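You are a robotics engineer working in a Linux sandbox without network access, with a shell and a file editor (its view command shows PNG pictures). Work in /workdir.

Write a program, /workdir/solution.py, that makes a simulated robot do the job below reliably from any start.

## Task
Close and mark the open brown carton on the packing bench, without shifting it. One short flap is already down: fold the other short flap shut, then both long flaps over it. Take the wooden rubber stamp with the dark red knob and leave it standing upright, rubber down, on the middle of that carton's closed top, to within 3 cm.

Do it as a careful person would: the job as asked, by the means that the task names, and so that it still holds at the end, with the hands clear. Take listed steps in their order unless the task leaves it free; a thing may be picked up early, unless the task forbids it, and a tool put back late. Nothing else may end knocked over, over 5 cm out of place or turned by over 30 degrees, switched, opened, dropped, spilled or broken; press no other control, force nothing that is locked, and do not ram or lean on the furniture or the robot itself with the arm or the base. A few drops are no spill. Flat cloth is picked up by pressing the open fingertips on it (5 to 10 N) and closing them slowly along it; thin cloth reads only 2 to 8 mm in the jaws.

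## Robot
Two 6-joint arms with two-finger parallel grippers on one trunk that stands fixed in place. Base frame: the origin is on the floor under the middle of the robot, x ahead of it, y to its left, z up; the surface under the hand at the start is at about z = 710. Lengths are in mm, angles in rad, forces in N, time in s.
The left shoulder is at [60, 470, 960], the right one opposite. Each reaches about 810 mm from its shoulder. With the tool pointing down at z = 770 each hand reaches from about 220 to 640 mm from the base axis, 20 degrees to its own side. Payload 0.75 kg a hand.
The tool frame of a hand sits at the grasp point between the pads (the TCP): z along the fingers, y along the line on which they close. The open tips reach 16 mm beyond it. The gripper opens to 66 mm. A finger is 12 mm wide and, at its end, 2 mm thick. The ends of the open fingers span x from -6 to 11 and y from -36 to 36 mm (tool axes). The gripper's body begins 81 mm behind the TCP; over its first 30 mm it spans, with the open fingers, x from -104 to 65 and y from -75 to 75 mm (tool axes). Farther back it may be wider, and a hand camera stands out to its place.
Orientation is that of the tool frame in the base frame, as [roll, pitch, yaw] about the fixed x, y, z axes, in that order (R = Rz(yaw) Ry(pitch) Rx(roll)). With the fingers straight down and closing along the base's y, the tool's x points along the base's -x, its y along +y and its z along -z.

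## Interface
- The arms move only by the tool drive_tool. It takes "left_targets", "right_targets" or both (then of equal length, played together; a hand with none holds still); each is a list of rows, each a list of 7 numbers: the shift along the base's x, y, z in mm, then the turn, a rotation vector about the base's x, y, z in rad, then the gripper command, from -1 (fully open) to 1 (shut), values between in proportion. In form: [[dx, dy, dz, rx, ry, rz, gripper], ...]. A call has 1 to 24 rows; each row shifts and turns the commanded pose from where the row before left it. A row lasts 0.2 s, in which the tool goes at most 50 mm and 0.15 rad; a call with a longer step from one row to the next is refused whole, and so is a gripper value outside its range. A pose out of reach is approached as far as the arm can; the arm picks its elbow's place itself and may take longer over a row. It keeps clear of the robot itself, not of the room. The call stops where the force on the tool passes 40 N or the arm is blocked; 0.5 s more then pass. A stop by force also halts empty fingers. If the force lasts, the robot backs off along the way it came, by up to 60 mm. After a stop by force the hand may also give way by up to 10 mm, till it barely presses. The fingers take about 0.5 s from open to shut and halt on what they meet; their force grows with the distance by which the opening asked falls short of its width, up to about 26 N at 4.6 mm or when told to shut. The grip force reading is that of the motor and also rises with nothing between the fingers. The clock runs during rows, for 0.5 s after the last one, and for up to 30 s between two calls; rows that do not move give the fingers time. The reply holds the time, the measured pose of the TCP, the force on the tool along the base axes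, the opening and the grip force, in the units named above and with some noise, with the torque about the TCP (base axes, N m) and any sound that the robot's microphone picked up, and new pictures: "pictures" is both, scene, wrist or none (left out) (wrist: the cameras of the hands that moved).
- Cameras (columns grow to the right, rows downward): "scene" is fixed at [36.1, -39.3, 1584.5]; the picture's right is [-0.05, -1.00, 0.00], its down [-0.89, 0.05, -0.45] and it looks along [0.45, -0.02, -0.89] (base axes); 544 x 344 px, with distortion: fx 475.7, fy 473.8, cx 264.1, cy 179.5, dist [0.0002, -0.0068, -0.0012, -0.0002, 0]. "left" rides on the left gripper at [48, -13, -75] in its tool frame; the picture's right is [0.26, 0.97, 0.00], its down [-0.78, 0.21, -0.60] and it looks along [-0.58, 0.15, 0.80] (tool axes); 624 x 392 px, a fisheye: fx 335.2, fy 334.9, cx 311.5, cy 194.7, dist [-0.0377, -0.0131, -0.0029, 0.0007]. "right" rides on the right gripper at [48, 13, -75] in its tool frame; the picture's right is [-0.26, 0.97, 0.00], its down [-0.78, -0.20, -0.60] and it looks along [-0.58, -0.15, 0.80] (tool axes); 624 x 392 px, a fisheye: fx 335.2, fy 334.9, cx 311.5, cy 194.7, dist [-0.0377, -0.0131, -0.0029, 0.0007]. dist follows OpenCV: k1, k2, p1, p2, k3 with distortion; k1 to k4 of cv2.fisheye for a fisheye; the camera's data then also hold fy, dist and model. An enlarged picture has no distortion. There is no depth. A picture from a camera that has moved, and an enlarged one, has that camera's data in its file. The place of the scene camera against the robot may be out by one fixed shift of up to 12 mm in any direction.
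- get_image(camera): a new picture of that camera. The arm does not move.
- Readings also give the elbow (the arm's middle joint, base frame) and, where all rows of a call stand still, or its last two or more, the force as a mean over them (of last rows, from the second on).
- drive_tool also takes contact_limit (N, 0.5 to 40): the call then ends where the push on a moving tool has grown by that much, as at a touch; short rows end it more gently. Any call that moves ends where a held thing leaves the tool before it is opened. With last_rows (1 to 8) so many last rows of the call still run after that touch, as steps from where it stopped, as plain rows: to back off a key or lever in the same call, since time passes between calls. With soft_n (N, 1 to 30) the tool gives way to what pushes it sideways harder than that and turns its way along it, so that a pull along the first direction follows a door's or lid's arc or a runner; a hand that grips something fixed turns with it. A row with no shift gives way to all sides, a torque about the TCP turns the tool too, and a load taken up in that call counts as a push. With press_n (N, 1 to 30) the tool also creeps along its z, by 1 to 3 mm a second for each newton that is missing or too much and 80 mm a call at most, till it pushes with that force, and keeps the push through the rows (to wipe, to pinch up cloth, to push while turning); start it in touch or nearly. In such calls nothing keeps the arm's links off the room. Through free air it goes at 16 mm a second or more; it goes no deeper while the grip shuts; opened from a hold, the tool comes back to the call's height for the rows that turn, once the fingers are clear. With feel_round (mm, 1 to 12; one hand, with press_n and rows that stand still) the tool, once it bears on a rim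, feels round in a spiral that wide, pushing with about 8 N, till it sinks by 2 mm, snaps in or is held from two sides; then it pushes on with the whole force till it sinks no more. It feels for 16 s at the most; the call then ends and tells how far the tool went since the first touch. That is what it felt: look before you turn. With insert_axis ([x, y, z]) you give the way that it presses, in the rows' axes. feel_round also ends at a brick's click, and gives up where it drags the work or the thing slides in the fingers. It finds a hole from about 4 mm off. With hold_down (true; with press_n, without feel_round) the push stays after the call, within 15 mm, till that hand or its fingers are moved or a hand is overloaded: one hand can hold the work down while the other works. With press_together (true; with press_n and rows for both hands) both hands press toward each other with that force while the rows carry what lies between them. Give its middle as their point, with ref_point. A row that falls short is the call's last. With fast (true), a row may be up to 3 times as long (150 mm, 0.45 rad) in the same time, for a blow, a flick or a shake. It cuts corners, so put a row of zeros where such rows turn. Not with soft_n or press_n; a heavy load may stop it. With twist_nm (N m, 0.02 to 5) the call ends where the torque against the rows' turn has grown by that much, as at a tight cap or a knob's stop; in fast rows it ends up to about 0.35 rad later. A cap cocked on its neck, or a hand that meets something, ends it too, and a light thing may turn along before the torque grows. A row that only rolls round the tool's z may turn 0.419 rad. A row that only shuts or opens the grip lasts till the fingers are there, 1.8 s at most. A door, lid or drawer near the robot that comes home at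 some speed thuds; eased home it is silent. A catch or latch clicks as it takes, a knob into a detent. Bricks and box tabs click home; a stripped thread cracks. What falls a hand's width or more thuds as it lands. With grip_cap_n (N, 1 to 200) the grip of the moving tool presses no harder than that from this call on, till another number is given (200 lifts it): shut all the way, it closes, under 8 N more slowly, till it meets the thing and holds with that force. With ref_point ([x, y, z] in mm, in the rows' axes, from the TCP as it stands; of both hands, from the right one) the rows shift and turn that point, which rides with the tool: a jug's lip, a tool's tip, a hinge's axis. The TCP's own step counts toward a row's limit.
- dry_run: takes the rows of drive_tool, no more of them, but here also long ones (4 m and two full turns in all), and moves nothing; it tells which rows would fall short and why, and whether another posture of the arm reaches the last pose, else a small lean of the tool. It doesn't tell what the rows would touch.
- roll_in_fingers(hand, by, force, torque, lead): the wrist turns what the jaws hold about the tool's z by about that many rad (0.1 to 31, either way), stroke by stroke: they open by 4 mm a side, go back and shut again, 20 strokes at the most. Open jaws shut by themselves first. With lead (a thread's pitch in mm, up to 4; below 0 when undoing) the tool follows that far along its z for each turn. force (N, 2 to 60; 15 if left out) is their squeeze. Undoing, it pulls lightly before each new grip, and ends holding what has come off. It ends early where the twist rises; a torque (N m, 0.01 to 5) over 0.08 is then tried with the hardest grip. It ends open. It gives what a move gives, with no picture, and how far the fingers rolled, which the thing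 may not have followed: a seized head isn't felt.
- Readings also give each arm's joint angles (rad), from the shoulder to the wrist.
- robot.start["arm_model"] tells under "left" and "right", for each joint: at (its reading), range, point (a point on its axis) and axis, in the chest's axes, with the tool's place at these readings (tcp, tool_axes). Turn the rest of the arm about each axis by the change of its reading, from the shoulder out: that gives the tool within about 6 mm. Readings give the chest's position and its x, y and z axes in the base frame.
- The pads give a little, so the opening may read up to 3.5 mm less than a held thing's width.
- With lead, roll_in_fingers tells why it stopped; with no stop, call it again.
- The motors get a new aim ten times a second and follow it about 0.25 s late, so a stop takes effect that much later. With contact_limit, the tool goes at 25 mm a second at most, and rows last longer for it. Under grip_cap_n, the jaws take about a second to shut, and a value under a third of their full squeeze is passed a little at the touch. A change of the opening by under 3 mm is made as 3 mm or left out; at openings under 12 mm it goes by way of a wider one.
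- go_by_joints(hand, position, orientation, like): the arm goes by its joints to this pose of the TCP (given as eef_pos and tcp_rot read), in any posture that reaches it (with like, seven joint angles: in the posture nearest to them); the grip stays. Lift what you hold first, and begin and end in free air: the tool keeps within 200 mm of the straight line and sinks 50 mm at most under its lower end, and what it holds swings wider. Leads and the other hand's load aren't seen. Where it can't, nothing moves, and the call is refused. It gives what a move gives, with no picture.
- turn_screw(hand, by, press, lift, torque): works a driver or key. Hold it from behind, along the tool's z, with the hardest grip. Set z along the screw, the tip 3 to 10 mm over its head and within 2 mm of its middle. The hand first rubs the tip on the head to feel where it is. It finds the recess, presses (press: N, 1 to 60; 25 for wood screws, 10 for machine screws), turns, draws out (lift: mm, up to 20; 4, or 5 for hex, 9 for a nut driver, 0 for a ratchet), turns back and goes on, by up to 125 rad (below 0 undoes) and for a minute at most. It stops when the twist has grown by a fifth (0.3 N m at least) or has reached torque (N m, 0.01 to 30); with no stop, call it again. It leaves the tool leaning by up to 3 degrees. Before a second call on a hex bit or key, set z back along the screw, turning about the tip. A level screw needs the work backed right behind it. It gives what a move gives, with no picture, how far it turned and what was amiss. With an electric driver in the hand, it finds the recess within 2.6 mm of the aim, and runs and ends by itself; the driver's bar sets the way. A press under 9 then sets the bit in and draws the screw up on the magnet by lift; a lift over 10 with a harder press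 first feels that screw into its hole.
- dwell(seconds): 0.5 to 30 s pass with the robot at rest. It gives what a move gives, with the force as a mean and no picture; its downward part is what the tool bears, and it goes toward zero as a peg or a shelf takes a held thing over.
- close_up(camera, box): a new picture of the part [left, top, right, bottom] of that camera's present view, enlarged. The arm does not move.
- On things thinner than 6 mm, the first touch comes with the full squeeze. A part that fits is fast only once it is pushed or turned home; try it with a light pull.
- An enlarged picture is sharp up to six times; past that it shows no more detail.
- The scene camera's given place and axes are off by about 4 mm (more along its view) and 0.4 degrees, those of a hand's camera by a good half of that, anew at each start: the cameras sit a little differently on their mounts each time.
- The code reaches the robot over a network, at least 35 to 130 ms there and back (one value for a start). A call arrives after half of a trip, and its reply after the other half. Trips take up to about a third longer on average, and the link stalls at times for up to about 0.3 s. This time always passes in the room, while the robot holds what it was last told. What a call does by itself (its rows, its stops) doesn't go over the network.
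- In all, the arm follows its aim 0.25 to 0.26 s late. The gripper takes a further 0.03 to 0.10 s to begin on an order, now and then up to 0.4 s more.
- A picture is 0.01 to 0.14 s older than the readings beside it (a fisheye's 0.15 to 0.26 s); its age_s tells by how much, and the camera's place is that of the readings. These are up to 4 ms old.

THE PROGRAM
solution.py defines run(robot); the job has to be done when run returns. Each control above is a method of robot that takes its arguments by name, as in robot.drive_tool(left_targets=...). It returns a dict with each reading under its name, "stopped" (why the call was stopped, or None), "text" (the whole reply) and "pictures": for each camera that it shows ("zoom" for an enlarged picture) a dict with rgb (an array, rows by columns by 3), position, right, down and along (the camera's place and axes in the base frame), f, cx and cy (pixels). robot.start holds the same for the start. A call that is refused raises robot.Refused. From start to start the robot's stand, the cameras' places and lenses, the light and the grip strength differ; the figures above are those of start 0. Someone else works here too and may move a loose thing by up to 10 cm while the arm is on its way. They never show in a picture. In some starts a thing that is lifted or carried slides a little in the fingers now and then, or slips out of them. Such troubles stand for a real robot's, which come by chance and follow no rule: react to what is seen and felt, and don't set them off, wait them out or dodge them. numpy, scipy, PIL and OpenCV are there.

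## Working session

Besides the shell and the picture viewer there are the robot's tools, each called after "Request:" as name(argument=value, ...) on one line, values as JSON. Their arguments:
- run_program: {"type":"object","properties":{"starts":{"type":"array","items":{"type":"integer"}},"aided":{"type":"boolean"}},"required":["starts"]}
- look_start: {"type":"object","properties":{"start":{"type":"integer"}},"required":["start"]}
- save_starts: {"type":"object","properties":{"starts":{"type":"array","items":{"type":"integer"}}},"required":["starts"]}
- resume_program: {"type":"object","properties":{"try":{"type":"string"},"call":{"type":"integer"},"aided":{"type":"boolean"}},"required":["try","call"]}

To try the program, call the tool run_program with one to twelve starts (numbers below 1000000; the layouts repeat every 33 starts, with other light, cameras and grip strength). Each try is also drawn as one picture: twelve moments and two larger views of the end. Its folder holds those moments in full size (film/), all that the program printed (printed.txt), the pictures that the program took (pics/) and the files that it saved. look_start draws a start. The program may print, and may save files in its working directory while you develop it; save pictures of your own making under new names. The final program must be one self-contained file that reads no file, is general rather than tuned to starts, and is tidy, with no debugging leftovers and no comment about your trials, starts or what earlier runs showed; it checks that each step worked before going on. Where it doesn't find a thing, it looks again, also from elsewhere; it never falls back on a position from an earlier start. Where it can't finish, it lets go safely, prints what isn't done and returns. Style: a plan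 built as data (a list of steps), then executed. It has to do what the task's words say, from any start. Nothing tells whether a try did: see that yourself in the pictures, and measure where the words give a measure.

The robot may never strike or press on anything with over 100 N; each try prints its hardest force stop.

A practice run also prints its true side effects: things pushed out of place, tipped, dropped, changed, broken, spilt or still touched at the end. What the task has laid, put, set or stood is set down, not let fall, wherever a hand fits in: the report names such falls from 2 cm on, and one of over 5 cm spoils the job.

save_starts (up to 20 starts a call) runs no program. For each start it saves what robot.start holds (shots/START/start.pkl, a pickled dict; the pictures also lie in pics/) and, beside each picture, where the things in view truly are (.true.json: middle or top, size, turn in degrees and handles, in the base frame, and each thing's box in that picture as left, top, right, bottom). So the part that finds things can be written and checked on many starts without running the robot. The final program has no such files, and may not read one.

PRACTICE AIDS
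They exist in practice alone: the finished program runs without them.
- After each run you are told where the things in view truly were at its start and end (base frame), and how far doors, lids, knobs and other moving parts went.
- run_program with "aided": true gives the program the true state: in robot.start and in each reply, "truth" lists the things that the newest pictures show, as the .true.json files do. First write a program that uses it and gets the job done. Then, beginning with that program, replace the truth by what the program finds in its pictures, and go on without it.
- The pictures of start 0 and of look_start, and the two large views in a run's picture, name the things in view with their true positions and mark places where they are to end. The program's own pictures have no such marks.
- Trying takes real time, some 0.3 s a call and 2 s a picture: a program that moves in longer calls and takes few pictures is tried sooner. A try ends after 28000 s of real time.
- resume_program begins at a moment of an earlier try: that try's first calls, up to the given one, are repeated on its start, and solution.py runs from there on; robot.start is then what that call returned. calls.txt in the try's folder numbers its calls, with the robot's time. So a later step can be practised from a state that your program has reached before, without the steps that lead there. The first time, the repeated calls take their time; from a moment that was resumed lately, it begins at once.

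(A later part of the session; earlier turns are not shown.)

Request:
run_program(starts=[1000,1001,1002,1003,1004,1005,1006,1007,1008,1009,1010,1011])

```text
start 1000: the program ran to its end; ended at 198 s after 169 calls; force stops 0; side effects: none; picture: runs/019_start1000/film.png
truly, at the start (base frame, mm): packing carton right flap middle [420.0, 16.0, 866.0], turned to 5.0 degrees (shut -90.0, open 60.0); packing carton back flap middle [479.0, 100.0, 870.0], turned to 4.0 degrees (shut -90.0, open 60.0); packing carton front flap middle [360.0, 100.0, 870.0], turned to 6.0 degrees (shut -90.0, open 60.0); rubber stamp middle [364.0, -148.0, 761.0], turned -90.0 degrees; packing carton middle [420.0, 100.0, 773.0], turned -90.0 degrees; packing carton left flap middle [420.0, 153.0, 837.0], turned to -90.0 degrees (shut -90.0, open 60.0); jar candle middle [420.0, 100.0, 761.0], turned -90.0 degrees; ink pad middle [400.0, -148.0, 718.0], turned -90.0 degrees
truly, at the end (base frame, mm): packing carton right flap middle [421.0, 47.0, 837.0], turned to -90.0 degrees (shut -90.0, open 60.0); packing carton back flap middle [449.0, 101.0, 842.0], turned to -90.0 degrees (shut -90.0, open 60.0); packing carton front flap middle [391.0, 101.0, 842.0], turned to -90.0 degrees (shut -90.0, open 60.0); rubber stamp middle [421.0, 109.0, 881.0], turned -152.0 degrees; packing carton middle [420.0, 101.0, 773.0], turned -90.0 degrees; packing carton left flap middle [420.0, 154.0, 837.0], turned to -90.0 degrees (shut -90.0, open 60.0); ink pad middle [400.0, -148.0, 718.0], turned -90.0 degrees; jar candle middle [420.0, 101.0, 761.0], turned -90.0 degrees
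truly, parts that move: packing carton right flap turns from -90 (shut) to 60 (open) degrees: 5 at the start, -90 to 5 on the way, -90 at the end; packing carton back flap turns from -90 (shut) to 60 (open) degrees: 4 at the start, -90 to 4.1 on the way, -90 at the end; packing carton front flap turns from -90 (shut) to 60 (open) degrees: 6 at the start, -90 to 6.1 on the way, -90 at the end; packing carton left flap turns from -90 (shut) to 60 (open) degrees: -90 at the start, -90 to -90 on the way, -90 at the end; sheet end turns from -120 (shut) to 120 (open) degrees: 0 at the start, 0 to 0 on the way, 0 at the end
The carton is shut, and the stamp stands 7 mm from the middle of its top.

start 1001: the program ran to its end; ended at 179 s after 164 calls; force stops 0; side effects: none; picture: runs/019_start1001/film.png
truly, at the start (base frame, mm): packing carton right flap middle [420.0, -35.0, 866.0], turned to 5.0 degrees (shut -90.0, open 60.0); packing carton back flap middle [479.0, 50.0, 870.0], turned to 4.0 degrees (shut -90.0, open 60.0); packing carton front flap middle [360.0, 50.0, 870.0], turned to 6.0 degrees (shut -90.0, open 60.0); rubber stamp middle [364.0, -198.0, 761.0], turned -90.0 degrees; packing carton middle [420.0, 50.0, 773.0], turned -90.0 degrees; packing carton left flap middle [420.0, 103.0, 837.0], turned to -90.0 degrees (shut -90.0, open 60.0); ink pad middle [400.0, -198.0, 718.0], turned -90.0 degrees; jar candle middle [420.0, 50.0, 761.0], turned -90.0 degrees
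truly, at the end (base frame, mm): packing carton right flap middle [421.0, -3.0, 837.0], turned to -90.0 degrees (shut -90.0, open 60.0); packing carton back flap middle [450.0, 50.0, 842.0], turned to -90.0 degrees (shut -90.0, open 60.0); packing carton front flap middle [392.0, 50.0, 842.0], turned to -90.0 degrees (shut -90.0, open 60.0); rubber stamp middle [424.0, 55.0, 881.0], turned -161.0 degrees; packing carton middle [421.0, 50.0, 773.0], turned -90.0 degrees; packing carton left flap middle [420.0, 104.0, 837.0], turned to -90.0 degrees (shut -90.0, open 60.0); ink pad middle [400.0, -198.0, 718.0], turned -90.0 degrees
truly, parts that move: packing carton right flap turns from -90 (shut) to 60 (open) degrees: 5 at the start, -90 to 5 on the way, -90 at the end; packing carton back flap turns from -90 (shut) to 60 (open) degrees: 4 at the start, -90 to 4.1 on the way, -90 at the end; packing carton front flap turns from -90 (shut) to 60 (open) degrees: 6 at the start, -90 to 6 on the way, -90 at the end; packing carton left flap turns from -90 (shut) to 60 (open) degrees: -90 at the start, -90 to -90 on the way, -90 at the end
The carton is shut, and the stamp stands 5 mm from the middle of its top.

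start 1002: the program ran to its end; ended at 196 s after 170 calls; force stops 0; side effects: none; picture: runs/019_start1002/film.png
truly, at the start (base frame, mm): packing carton right flap middle [420.0, -84.0, 866.0], turned to 5.0 degrees (shut -90.0, open 60.0); packing carton back flap middle [479.0, 0.0, 870.0], turned to 4.0 degrees (shut -90.0, open 60.0); packing carton front flap middle [360.0, 0.0, 870.0], turned to 6.0 degrees (shut -90.0, open 60.0); rubber stamp middle [364.0, -248.0, 761.0], turned -90.0 degrees; packing carton middle [420.0, 0.0, 773.0], turned -90.0 degrees; packing carton left flap middle [420.0, 53.0, 837.0], turned to -90.0 degrees (shut -90.0, open 60.0); jar candle middle [420.0, 0.0, 761.0], turned -90.0 degrees; ink pad middle [400.0, -248.0, 718.0], turned -90.0 degrees
truly, at the end (base frame, mm): packing carton right flap middle [421.0, -52.0, 837.0], turned to -90.0 degrees (shut -90.0, open 60.0); packing carton back flap middle [450.0, 1.0, 842.0], turned to -90.0 degrees (shut -90.0, open 60.0); packing carton front flap middle [392.0, 1.0, 842.0], turned to -90.0 degrees (shut -90.0, open 60.0); rubber stamp middle [425.0, 3.0, 881.0], turned -148.0 degrees; packing carton middle [421.0, 1.0, 773.0], turned -90.0 degrees; ink pad middle [400.0, -248.0, 718.0], turned -90.0 degrees; packing carton left flap middle [420.0, 55.0, 837.0], turned to -90.0 degrees (shut -90.0, open 60.0); dispatch card middle [480.0, 550.0, 710.0], turned -87.0 degrees
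truly, parts that move: packing carton right flap turns from -90 (shut) to 60 (open) degrees: 5 at the start, -90 to 5 on the way, -90 at the end; packing carton back flap turns from -90 (shut) to 60 (open) degrees: 4 at the start, -90 to 4.1 on the way, -90 at the end; packing carton front flap turns from -90 (shut) to 60 (open) degrees: 6 at the start, -90 to 6.1 on the way, -90 at the end; packing carton left flap turns from -90 (shut) to 60 (open) degrees: -90 at the start, -90 to -90 on the way, -90 at the end
The carton is shut, and the stamp stands 6 mm from the middle of its top.

start 1003: the program ran to its end; ended at 183 s after 165 calls; force stops 0; side effects: none; picture: runs/019_start1003/film.png
truly, at the start (base frame, mm): packing carton right flap middle [420.0, 16.0, 866.0], turned to 5.0 degrees (shut -90.0, open 60.0); packing carton back flap middle [479.0, 100.0, 870.0], turned to 4.0 degrees (shut -90.0, open 60.0); packing carton front flap middle [360.0, 100.0, 870.0], turned to 6.0 degrees (shut -90.0, open 60.0); rubber stamp middle [364.0, -148.0, 761.0], turned -90.0 degrees; packing carton middle [420.0, 100.0, 773.0], turned -90.0 degrees; packing carton left flap middle [420.0, 153.0, 837.0], turned to -90.0 degrees (shut -90.0, open 60.0); ink pad middle [400.0, -148.0, 718.0], turned -90.0 degrees; jar candle middle [420.0, 100.0, 761.0], turned -90.0 degrees
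truly, at the end (base frame, mm): packing carton right flap middle [420.0, 47.0, 837.0], turned to -90.0 degrees (shut -90.0, open 60.0); packing carton back flap middle [449.0, 101.0, 842.0], turned to -90.0 degrees (shut -90.0, open 60.0); packing carton front flap middle [391.0, 101.0, 842.0], turned to -90.0 degrees (shut -90.0, open 60.0); rubber stamp middle [415.0, 103.0, 881.0], turned -153.0 degrees; packing carton middle [420.0, 101.0, 773.0], turned -90.0 degrees; packing carton left flap middle [420.0, 154.0, 837.0], turned to -90.0 degrees (shut -90.0, open 60.0); ink pad middle [400.0, -148.0, 718.0], turned -90.0 degrees; jar candle middle [420.0, 101.0, 761.0], turned -90.0 degrees
truly, parts that move: packing carton right flap turns from -90 (shut) to 60 (open) degrees: 5 at the start, -90 to 5 on the way, -90 at the end; packing carton back flap turns from -90 (shut) to 60 (open) degrees: 4 at the start, -90 to 4.1 on the way, -90 at the end; packing carton front flap turns from -90 (shut) to 60 (open) degrees: 6 at the start, -90 to 6 on the way, -90 at the end; packing carton left flap turns from -90 (shut) to 60 (open) degrees: -90 at the start, -90 to -90 on the way, -90 at the end; sheet end turns from -120 (shut) to 120 (open) degrees: 0 at the start, 0 to 0 on the way, 0 at the end
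The carton is shut, and the stamp stands 6 mm from the middle of its top.

start 1004: the program ran to its end; ended at 179 s after 164 calls; force stops 0; side effects: none; picture: runs/019_start1004/film.png
truly, at the start (base frame, mm): packing carton right flap middle [420.0, -35.0, 866.0], turned to 5.0 degrees (shut -90.0, open 60.0); packing carton back flap middle [479.0, 50.0, 870.0], turned to 4.0 degrees (shut -90.0, open 60.0); packing carton front flap middle [360.0, 50.0, 870.0], turned to 6.0 degrees (shut -90.0, open 60.0); rubber stamp middle [364.0, -198.0, 761.0], turned -90.0 degrees; packing carton middle [420.0, 50.0, 773.0], turned -90.0 degrees; packing carton left flap middle [420.0, 103.0, 837.0], turned to -90.0 degrees (shut -90.0, open 60.0); ink pad middle [400.0, -198.0, 718.0], turned -90.0 degrees; jar candle middle [420.0, 50.0, 761.0], turned -90.0 degrees; paper strip middle [715.0, -217.0, 711.0], its own corners [[695.0, -212.0, 710.0], [732.0, -227.0, 710.0], [735.0, -222.0, 710.0], [698.0, -207.0, 710.0]], 100% lying open
truly, at the end (base frame, mm): packing carton right flap middle [421.0, -4.0, 837.0], turned to -90.0 degrees (shut -90.0, open 60.0); packing carton back flap middle [450.0, 50.0, 842.0], turned to -90.0 degrees (shut -90.0, open 60.0); packing carton front flap middle [392.0, 50.0, 842.0], turned to -90.0 degrees (shut -90.0, open 60.0); rubber stamp middle [424.0, 47.0, 881.0], turned -161.0 degrees; packing carton middle [421.0, 50.0, 773.0], turned -90.0 degrees; packing carton left flap middle [420.0, 103.0, 837.0], turned to -90.0 degrees (shut -90.0, open 60.0); ink pad middle [400.0, -198.0, 718.0], turned -90.0 degrees
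truly, parts that move: packing carton right flap turns from -90 (shut) to 60 (open) degrees: 5 at the start, -90 to 5 on the way, -90 at the end; packing carton back flap turns from -90 (shut) to 60 (open) degrees: 4 at the start, -90 to 4.1 on the way, -90 at the end; packing carton front flap turns from -90 (shut) to 60 (open) degrees: 6 at the start, -90 to 6 on the way, -90 at the end; packing carton left flap turns from -90 (shut) to 60 (open) degrees: -90 at the start, -90 to -90 on the way, -90 at the end; sheet end turns from -120 (shut) to 120 (open) degrees: 0 at the start, 0 to 0 on the way, 0 at the end
The carton is shut, and the stamp stands 5 mm from the middle of its top.

start 1005: the program ran to its end; ended at 191 s after 164 calls; force stops 0; side effects: none; picture: runs/019_start1005/film.png
truly, at the start (base frame, mm): packing carton right flap middle [420.0, -84.0, 866.0], turned to 5.0 degrees (shut -90.0, open 60.0); packing carton back flap middle [479.0, 0.0, 870.0], turned to 4.0 degrees (shut -90.0, open 60.0); packing carton front flap middle [360.0, 0.0, 870.0], turned to 6.0 degrees (shut -90.0, open 60.0); rubber stamp middle [364.0, -248.0, 761.0], turned -90.0 degrees; packing carton middle [420.0, 0.0, 773.0], turned -90.0 degrees; packing carton left flap middle [420.0, 53.0, 837.0], turned to -90.0 degrees (shut -90.0, open 60.0); jar candle middle [420.0, 0.0, 761.0], turned -90.0 degrees; ink pad middle [400.0, -248.0, 718.0], turned -90.0 degrees
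truly, at the end (base frame, mm): packing carton right flap middle [421.0, -53.0, 837.0], turned to -90.0 degrees (shut -90.0, open 60.0); packing carton back flap middle [450.0, 1.0, 842.0], turned to -90.0 degrees (shut -90.0, open 60.0); packing carton front flap middle [392.0, 1.0, 842.0], turned to -90.0 degrees (shut -90.0, open 60.0); rubber stamp middle [422.0, 13.0, 881.0], turned -150.0 degrees; packing carton middle [421.0, 1.0, 773.0], turned -90.0 degrees; ink pad middle [400.0, -248.0, 718.0], turned -90.0 degrees; packing carton left flap middle [421.0, 54.0, 837.0], turned to -90.0 degrees (shut -90.0, open 60.0); dispatch card middle [480.0, 550.0, 710.0], turned -87.0 degrees
truly, parts that move: packing carton right flap turns from -90 (shut) to 60 (open) degrees: 5 at the start, -90 to 5 on the way, -90 at the end; packing carton back flap turns from -90 (shut) to 60 (open) degrees: 4 at the start, -90 to 4.1 on the way, -90 at the end; packing carton front flap turns from -90 (shut) to 60 (open) degrees: 6 at the start, -90 to 6 on the way, -90 at the end; packing carton left flap turns from -90 (shut) to 60 (open) degrees: -90 at the start, -90 to -90 on the way, -90 at the end
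The carton is shut, and the stamp stands 11 mm from the middle of its top.

start 1006: the program ran to its end; ended at 199 s after 168 calls; force stops 0; side effects: none; picture: runs/019_start1006/film.png
truly, at the start (base frame, mm): packing carton right flap middle [420.0, 15.0, 866.0], turned to 5.0 degrees (shut -90.0, open 60.0); packing carton back flap middle [479.0, 100.0, 870.0], turned to 4.0 degrees (shut -90.0, open 60.0); packing carton front flap middle [360.0, 100.0, 870.0], turned to 6.0 degrees (shut -90.0, open 60.0); rubber stamp middle [364.0, -148.0, 761.0], turned -90.0 degrees; packing carton middle [420.0, 100.0, 773.0], turned -90.0 degrees; packing carton left flap middle [420.0, 153.0, 837.0], turned to -90.0 degrees (shut -90.0, open 60.0); ink pad middle [400.0, -148.0, 718.0], turned -90.0 degrees; jar candle middle [420.0, 100.0, 761.0], turned -90.0 degrees
truly, at the end (base frame, mm): packing carton right flap middle [420.0, 47.0, 837.0], turned to -90.0 degrees (shut -90.0, open 60.0); packing carton back flap middle [449.0, 100.0, 842.0], turned to -90.0 degrees (shut -90.0, open 60.0); packing carton front flap middle [391.0, 100.0, 842.0], turned to -90.0 degrees (shut -90.0, open 60.0); rubber stamp middle [420.0, 108.0, 881.0], turned -152.0 degrees; packing carton middle [420.0, 100.0, 773.0], turned -90.0 degrees; packing carton left flap middle [420.0, 154.0, 837.0], turned to -90.0 degrees (shut -90.0, open 60.0); ink pad middle [400.0, -148.0, 718.0], turned -90.0 degrees; jar candle middle [420.0, 100.0, 761.0], turned -90.0 degrees
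truly, parts that move: packing carton right flap turns from -90 (shut) to 60 (open) degrees: 5 at the start, -90 to 5 on the way, -90 at the end; packing carton back flap turns from -90 (shut) to 60 (open) degrees: 4 at the start, -90 to 4.1 on the way, -90 at the end; packing carton front flap turns from -90 (shut) to 60 (open) degrees: 6 at the start, -90 to 6 on the way, -90 at the end; packing carton left flap turns from -90 (shut) to 60 (open) degrees: -90 at the start, -90 to -90 on the way, -90 at the end
The carton is shut, and the stamp stands 8 mm from the middle of its top.

start 1007: the program ran to its end; ended at 180 s after 168 calls; force stops 0; side effects: none; picture: runs/019_start1007/film.png
truly, at the start (base frame, mm): packing carton right flap middle [420.0, -34.0, 866.0], turned to 5.0 degrees (shut -90.0, open 60.0); packing carton back flap middle [479.0, 50.0, 870.0], turned to 4.0 degrees (shut -90.0, open 60.0); packing carton front flap middle [360.0, 50.0, 870.0], turned to 6.0 degrees (shut -90.0, open 60.0); rubber stamp middle [364.0, -198.0, 761.0], turned -90.0 degrees; packing carton middle [420.0, 50.0, 773.0], turned -90.0 degrees; packing carton left flap middle [420.0, 103.0, 837.0], turned to -90.0 degrees (shut -90.0, open 60.0); ink pad middle [400.0, -198.0, 718.0], turned -90.0 degrees; jar candle middle [420.0, 50.0, 761.0], turned -90.0 degrees; paper strip middle [715.0, -217.0, 711.0], its own corners [[695.0, -212.0, 710.0], [732.0, -227.0, 710.0], [735.0, -222.0, 710.0], [698.0, -207.0, 710.0]], 100% lying open
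truly, at the end (base frame, mm): packing carton right flap middle [420.0, -4.0, 837.0], turned to -90.0 degrees (shut -90.0, open 60.0); packing carton back flap middle [449.0, 50.0, 842.0], turned to -90.0 degrees (shut -90.0, open 60.0); packing carton front flap middle [391.0, 50.0, 842.0], turned to -90.0 degrees (shut -90.0, open 60.0); rubber stamp middle [423.0, 55.0, 881.0], turned -160.0 degrees; packing carton middle [420.0, 50.0, 773.0], turned -90.0 degrees; packing carton left flap middle [420.0, 103.0, 837.0], turned to -90.0 degrees (shut -90.0, open 60.0); ink pad middle [400.0, -198.0, 718.0], turned -90.0 degrees
truly, parts that move: packing carton right flap turns from -90 (shut) to 60 (open) degrees: 5 at the start, -90 to 5 on the way, -90 at the end; packing carton back flap turns from -90 (shut) to 60 (open) degrees: 4 at the start, -90 to 4.1 on the way, -90 at the end; packing carton front flap turns from -90 (shut) to 60 (open) degrees: 6 at the start, -90 to 6 on the way, -90 at the end; packing carton left flap turns from -90 (shut) to 60 (open) degrees: -90 at the start, -90 to -90 on the way, -90 at the end
The carton is shut, and the stamp stands 6 mm from the middle of its top.

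start 1008: the program ran to its end; ended at 172 s after 159 calls; force stops 0; side effects: none; picture: runs/019_start1008/film.png
truly, at the start (base frame, mm): packing carton right flap middle [420.0, -85.0, 866.0], turned to 5.0 degrees (shut -90.0, open 60.0); packing carton back flap middle [479.0, 0.0, 870.0], turned to 4.0 degrees (shut -90.0, open 60.0); packing carton front flap middle [360.0, 0.0, 870.0], turned to 6.0 degrees (shut -90.0, open 60.0); rubber stamp middle [364.0, -248.0, 761.0], turned -90.0 degrees; packing carton middle [420.0, 0.0, 773.0], turned -90.0 degrees; packing carton left flap middle [420.0, 53.0, 837.0], turned to -90.0 degrees (shut -90.0, open 60.0); ink pad middle [400.0, -248.0, 718.0], turned -90.0 degrees; jar candle middle [420.0, 0.0, 761.0], turned -90.0 degrees
truly, at the end (base frame, mm): packing carton right flap middle [420.0, -53.0, 837.0], turned to -90.0 degrees (shut -90.0, open 60.0); packing carton back flap middle [449.0, 0.0, 842.0], turned to -90.0 degrees (shut -90.0, open 60.0); packing carton front flap middle [391.0, 0.0, 842.0], turned to -90.0 degrees (shut -90.0, open 60.0); rubber stamp middle [415.0, 7.0, 881.0], turned -153.0 degrees; packing carton middle [420.0, 0.0, 773.0], turned -90.0 degrees; ink pad middle [400.0, -248.0, 718.0], turned -90.0 degrees; packing carton left flap middle [420.0, 54.0, 837.0], turned to -90.0 degrees (shut -90.0, open 60.0); dispatch card middle [480.0, 550.0, 710.0], turned -87.0 degrees
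truly, parts that move: packing carton right flap turns from -90 (shut) to 60 (open) degrees: 5 at the start, -90 to 5 on the way, -90 at the end; packing carton back flap turns from -90 (shut) to 60 (open) degrees: 4 at the start, -90 to 4.1 on the way, -90 at the end; packing carton front flap turns from -90 (shut) to 60 (open) degrees: 6 at the start, -90 to 6 on the way, -90 at the end; packing carton left flap turns from -90 (shut) to 60 (open) degrees: -90 at the start, -90 to -90 on the way, -90 at the end
The carton is shut, and the stamp stands 7 mm from the middle of its top.

start 1009: the program ran to its end; ended at 184 s after 164 calls; force stops 0; side effects: none; picture: runs/019_start1009/film.png
truly, at the start (base frame, mm): packing carton right flap middle [420.0, 16.0, 866.0], turned to 5.0 degrees (shut -90.0, open 60.0); packing carton back flap middle [479.0, 100.0, 870.0], turned to 4.0 degrees (shut -90.0, open 60.0); packing carton front flap middle [360.0, 100.0, 870.0], turned to 6.0 degrees (shut -90.0, open 60.0); rubber stamp middle [364.0, -148.0, 761.0], turned -90.0 degrees; packing carton middle [420.0, 100.0, 773.0], turned -90.0 degrees; ink pad middle [400.0, -148.0, 718.0], turned -90.0 degrees; packing carton left flap middle [420.0, 153.0, 837.0], turned to -90.0 degrees (shut -90.0, open 60.0); jar candle middle [420.0, 100.0, 761.0], turned -90.0 degrees
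truly, at the end (base frame, mm): packing carton right flap middle [420.0, 47.0, 837.0], turned to -90.0 degrees (shut -90.0, open 60.0); packing carton back flap middle [449.0, 101.0, 842.0], turned to -90.0 degrees (shut -90.0, open 60.0); packing carton front flap middle [391.0, 100.0, 842.0], turned to -90.0 degrees (shut -90.0, open 60.0); rubber stamp middle [416.0, 105.0, 881.0], turned -155.0 degrees; packing carton middle [420.0, 101.0, 773.0], turned -90.0 degrees; packing carton left flap middle [420.0, 154.0, 837.0], turned to -90.0 degrees (shut -90.0, open 60.0); ink pad middle [400.0, -148.0, 718.0], turned -90.0 degrees; jar candle middle [420.0, 101.0, 761.0], turned -90.0 degrees
truly, parts that move: packing carton right flap turns from -90 (shut) to 60 (open) degrees: 5 at the start, -90 to 5 on the way, -90 at the end; packing carton back flap turns from -90 (shut) to 60 (open) degrees: 4 at the start, -90 to 4.1 on the way, -90 at the end; packing carton front flap turns from -90 (shut) to 60 (open) degrees: 6 at the start, -90 to 6 on the way, -90 at the end; packing carton left flap turns from -90 (shut) to 60 (open) degrees: -90 at the start, -90 to -90 on the way, -90 at the end; sheet end turns from -120 (shut) to 120 (open) degrees: 0 at the start, 0 to 0 on the way, 0 at the end
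The carton is shut, and the stamp stands 5 mm from the middle of its top.

start 1010: the program ran to its end; ended at 182 s after 163 calls; force stops 0; side effects: none; picture: runs/019_start1010/film.png
truly, at the start (base frame, mm): packing carton right flap middle [420.0, -35.0, 866.0], turned to 5.0 degrees (shut -90.0, open 60.0); packing carton back flap middle [479.0, 50.0, 870.0], turned to 4.0 degrees (shut -90.0, open 60.0); packing carton front flap middle [360.0, 50.0, 870.0], turned to 6.0 degrees (shut -90.0, open 60.0); rubber stamp middle [364.0, -198.0, 761.0], turned -90.0 degrees; packing carton middle [420.0, 50.0, 773.0], turned -90.0 degrees; packing carton left flap middle [420.0, 103.0, 837.0], turned to -90.0 degrees (shut -90.0, open 60.0); jar candle middle [420.0, 50.0, 761.0], turned -90.0 degrees; ink pad middle [400.0, -198.0, 718.0], turned -90.0 degrees
truly, at the end (base frame, mm): packing carton right flap middle [420.0, -3.0, 837.0], turned to -90.0 degrees (shut -90.0, open 60.0); packing carton back flap middle [449.0, 51.0, 842.0], turned to -90.0 degrees (shut -90.0, open 60.0); packing carton front flap middle [391.0, 51.0, 842.0], turned to -90.0 degrees (shut -90.0, open 60.0); rubber stamp middle [429.0, 57.0, 881.0], turned -162.0 degrees; packing carton middle [420.0, 51.0, 773.0], turned -90.0 degrees; packing carton left flap middle [420.0, 104.0, 837.0], turned to -90.0 degrees (shut -90.0, open 60.0); ink pad middle [400.0, -198.0, 718.0], turned -90.0 degrees
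truly, parts that move: packing carton right flap turns from -90 (shut) to 60 (open) degrees: 5 at the start, -90 to 5 on the way, -90 at the end; packing carton back flap turns from -90 (shut) to 60 (open) degrees: 4 at the start, -90 to 4.1 on the way, -90 at the end; packing carton front flap turns from -90 (shut) to 60 (open) degrees: 6 at the start, -90 to 6 on the way, -90 at the end; packing carton left flap turns from -90 (shut) to 60 (open) degrees: -90 at the start, -90 to -90 on the way, -90 at the end
The carton is shut, and the stamp stands 12 mm from the middle of its top.

start 1011: the program ran to its end; ended at 188 s after 167 calls; force stops 0; side effects: none; picture: runs/019_start1011/film.png
truly, at the start (base frame, mm): packing carton right flap middle [420.0, 16.0, 866.0], turned to 5.0 degrees (shut -90.0, open 60.0); packing carton back flap middle [479.0, 100.0, 870.0], turned to 4.0 degrees (shut -90.0, open 60.0); packing carton front flap middle [360.0, 100.0, 870.0], turned to 6.0 degrees (shut -90.0, open 60.0); rubber stamp middle [364.0, -148.0, 761.0], turned -90.0 degrees; packing carton middle [420.0, 100.0, 773.0], turned -90.0 degrees; packing carton left flap middle [420.0, 153.0, 837.0], turned to -90.0 degrees (shut -90.0, open 60.0); ink pad middle [400.0, -148.0, 718.0], turned -90.0 degrees; jar candle middle [420.0, 100.0, 761.0], turned -90.0 degrees
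truly, at the end (base frame, mm): packing carton right flap middle [420.0, 47.0, 837.0], turned to -90.0 degrees (shut -90.0, open 60.0); packing carton back flap middle [449.0, 100.0, 842.0], turned to -90.0 degrees (shut -90.0, open 60.0); packing carton front flap middle [391.0, 100.0, 842.0], turned to -90.0 degrees (shut -90.0, open 60.0); rubber stamp middle [416.0, 98.0, 881.0], turned -153.0 degrees; packing carton middle [420.0, 100.0, 773.0], turned -90.0 degrees; packing carton left flap middle [420.0, 154.0, 837.0], turned to -90.0 degrees (shut -90.0, open 60.0); ink pad middle [400.0, -148.0, 718.0], turned -90.0 degrees; jar candle middle [420.0, 100.0, 761.0], turned -90.0 degrees
truly, parts that move: packing carton right flap turns from -90 (shut) to 60 (open) degrees: 5 at the start, -90 to 5 on the way, -90 at the end; packing carton back flap turns from -90 (shut) to 60 (open) degrees: 4 at the start, -90 to 4.1 on the way, -90 at the end; packing carton front flap turns from -90 (shut) to 60 (open) degrees: 6 at the start, -90 to 6 on the way, -90 at the end; packing carton left flap turns from -90 (shut) to 60 (open) degrees: -90 at the start, -90 to -90 on the way, -90 at the end
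The carton is shut, and the stamp stands 6 mm from the middle of its top.
```

View /workdir/runs/019_start1005/film.png

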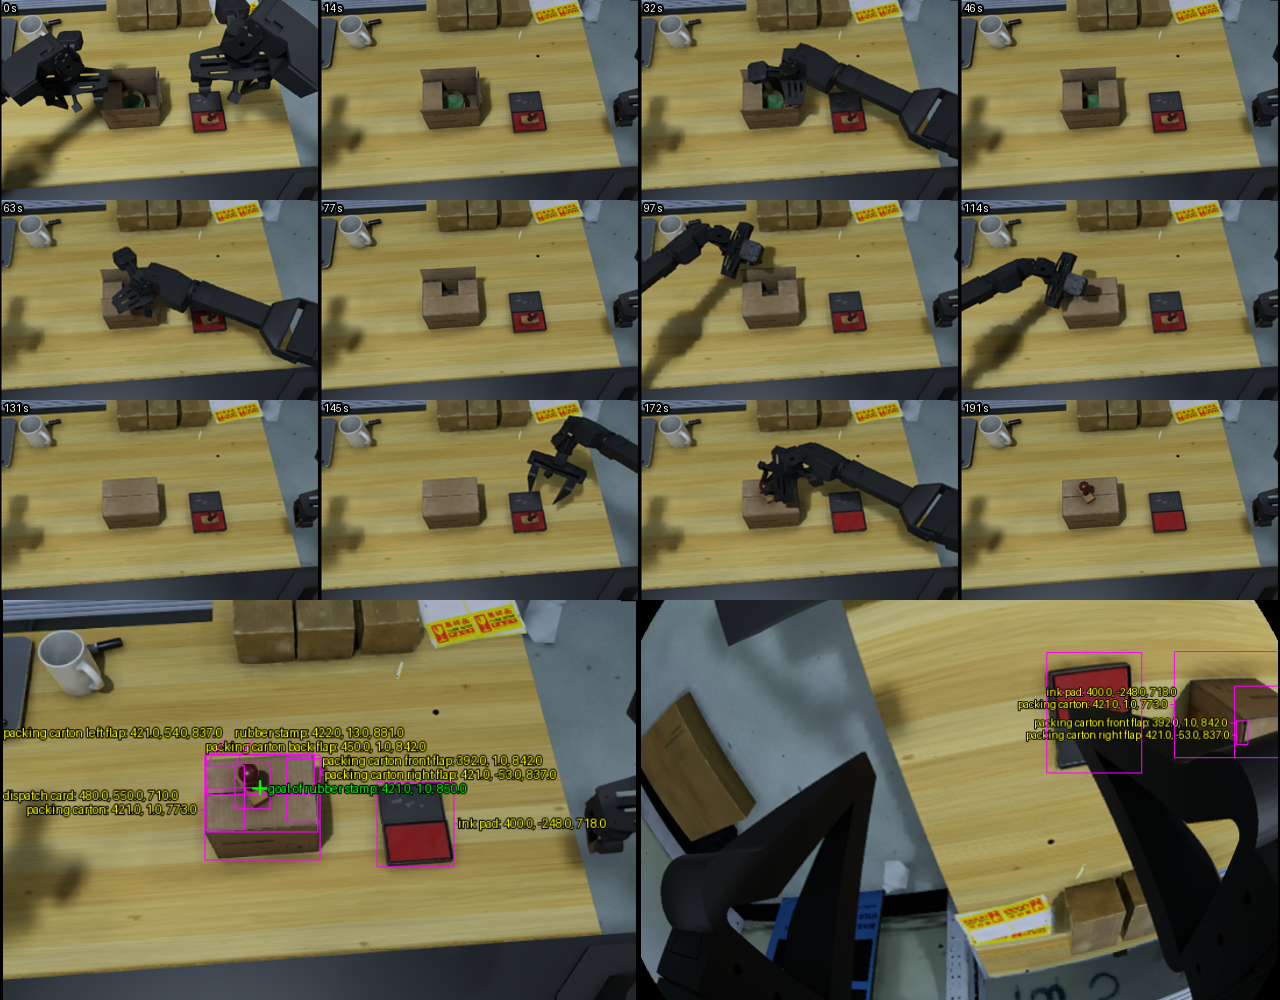

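```bash
cd /workdir && python3 - <<'E'
import numpy as np
st=[(421,109),(424,55),(425,3),(415,103),(424,47),(422,13),(420,108),(423,55),(415,7),(416,105),(429,57),(416,98)]
ce=[(420,101),(421,50),(421,1),(420,101),(421,50),(421,1),(420,100),(420,50),(420,0),(420,101),(420,51),(420,100)]
c0=[(420,100),(420,50),(420,0)]*4
print(np.linalg.norm(np.subtract(st,ce),axis=1).round(1), np.linalg.norm(np.subtract(ce,c0),axis=1).round(1))
E
cat runs/019_start10*/printed.txt | sort | uniq -c; cmp solution.py dev/final.py && echo same; ls runs/019_start1005/film
```

```text
[ 8.1  5.8  4.5  5.4  4.2 12.   8.   5.8  8.6  5.7 10.8  4.5] [  1.    1.    1.4   1.    1.    1.4   0.    0.    0.    1.    1.  100. ]
      1 The carton is shut, and the stamp stands 11 mm from the middle of its top.
      1 The carton is shut, and the stamp stands 12 mm from the middle of its top.
      3 The carton is shut, and the stamp stands 5 mm from the middle of its top.
      4 The carton is shut, and the stamp stands 6 mm from the middle of its top.
      2 The carton is shut, and the stamp stands 7 mm from the middle of its top.
      1 The carton is shut, and the stamp stands 8 mm from the middle of its top.
same
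00_0s.png
01_14s.png
02_32s.png
03_46s.png
04_63s.png
05_77s.png
06_97s.png
07_114s.png
08_131s.png
09_145s.png
10_172s.png
11_191s.png
```

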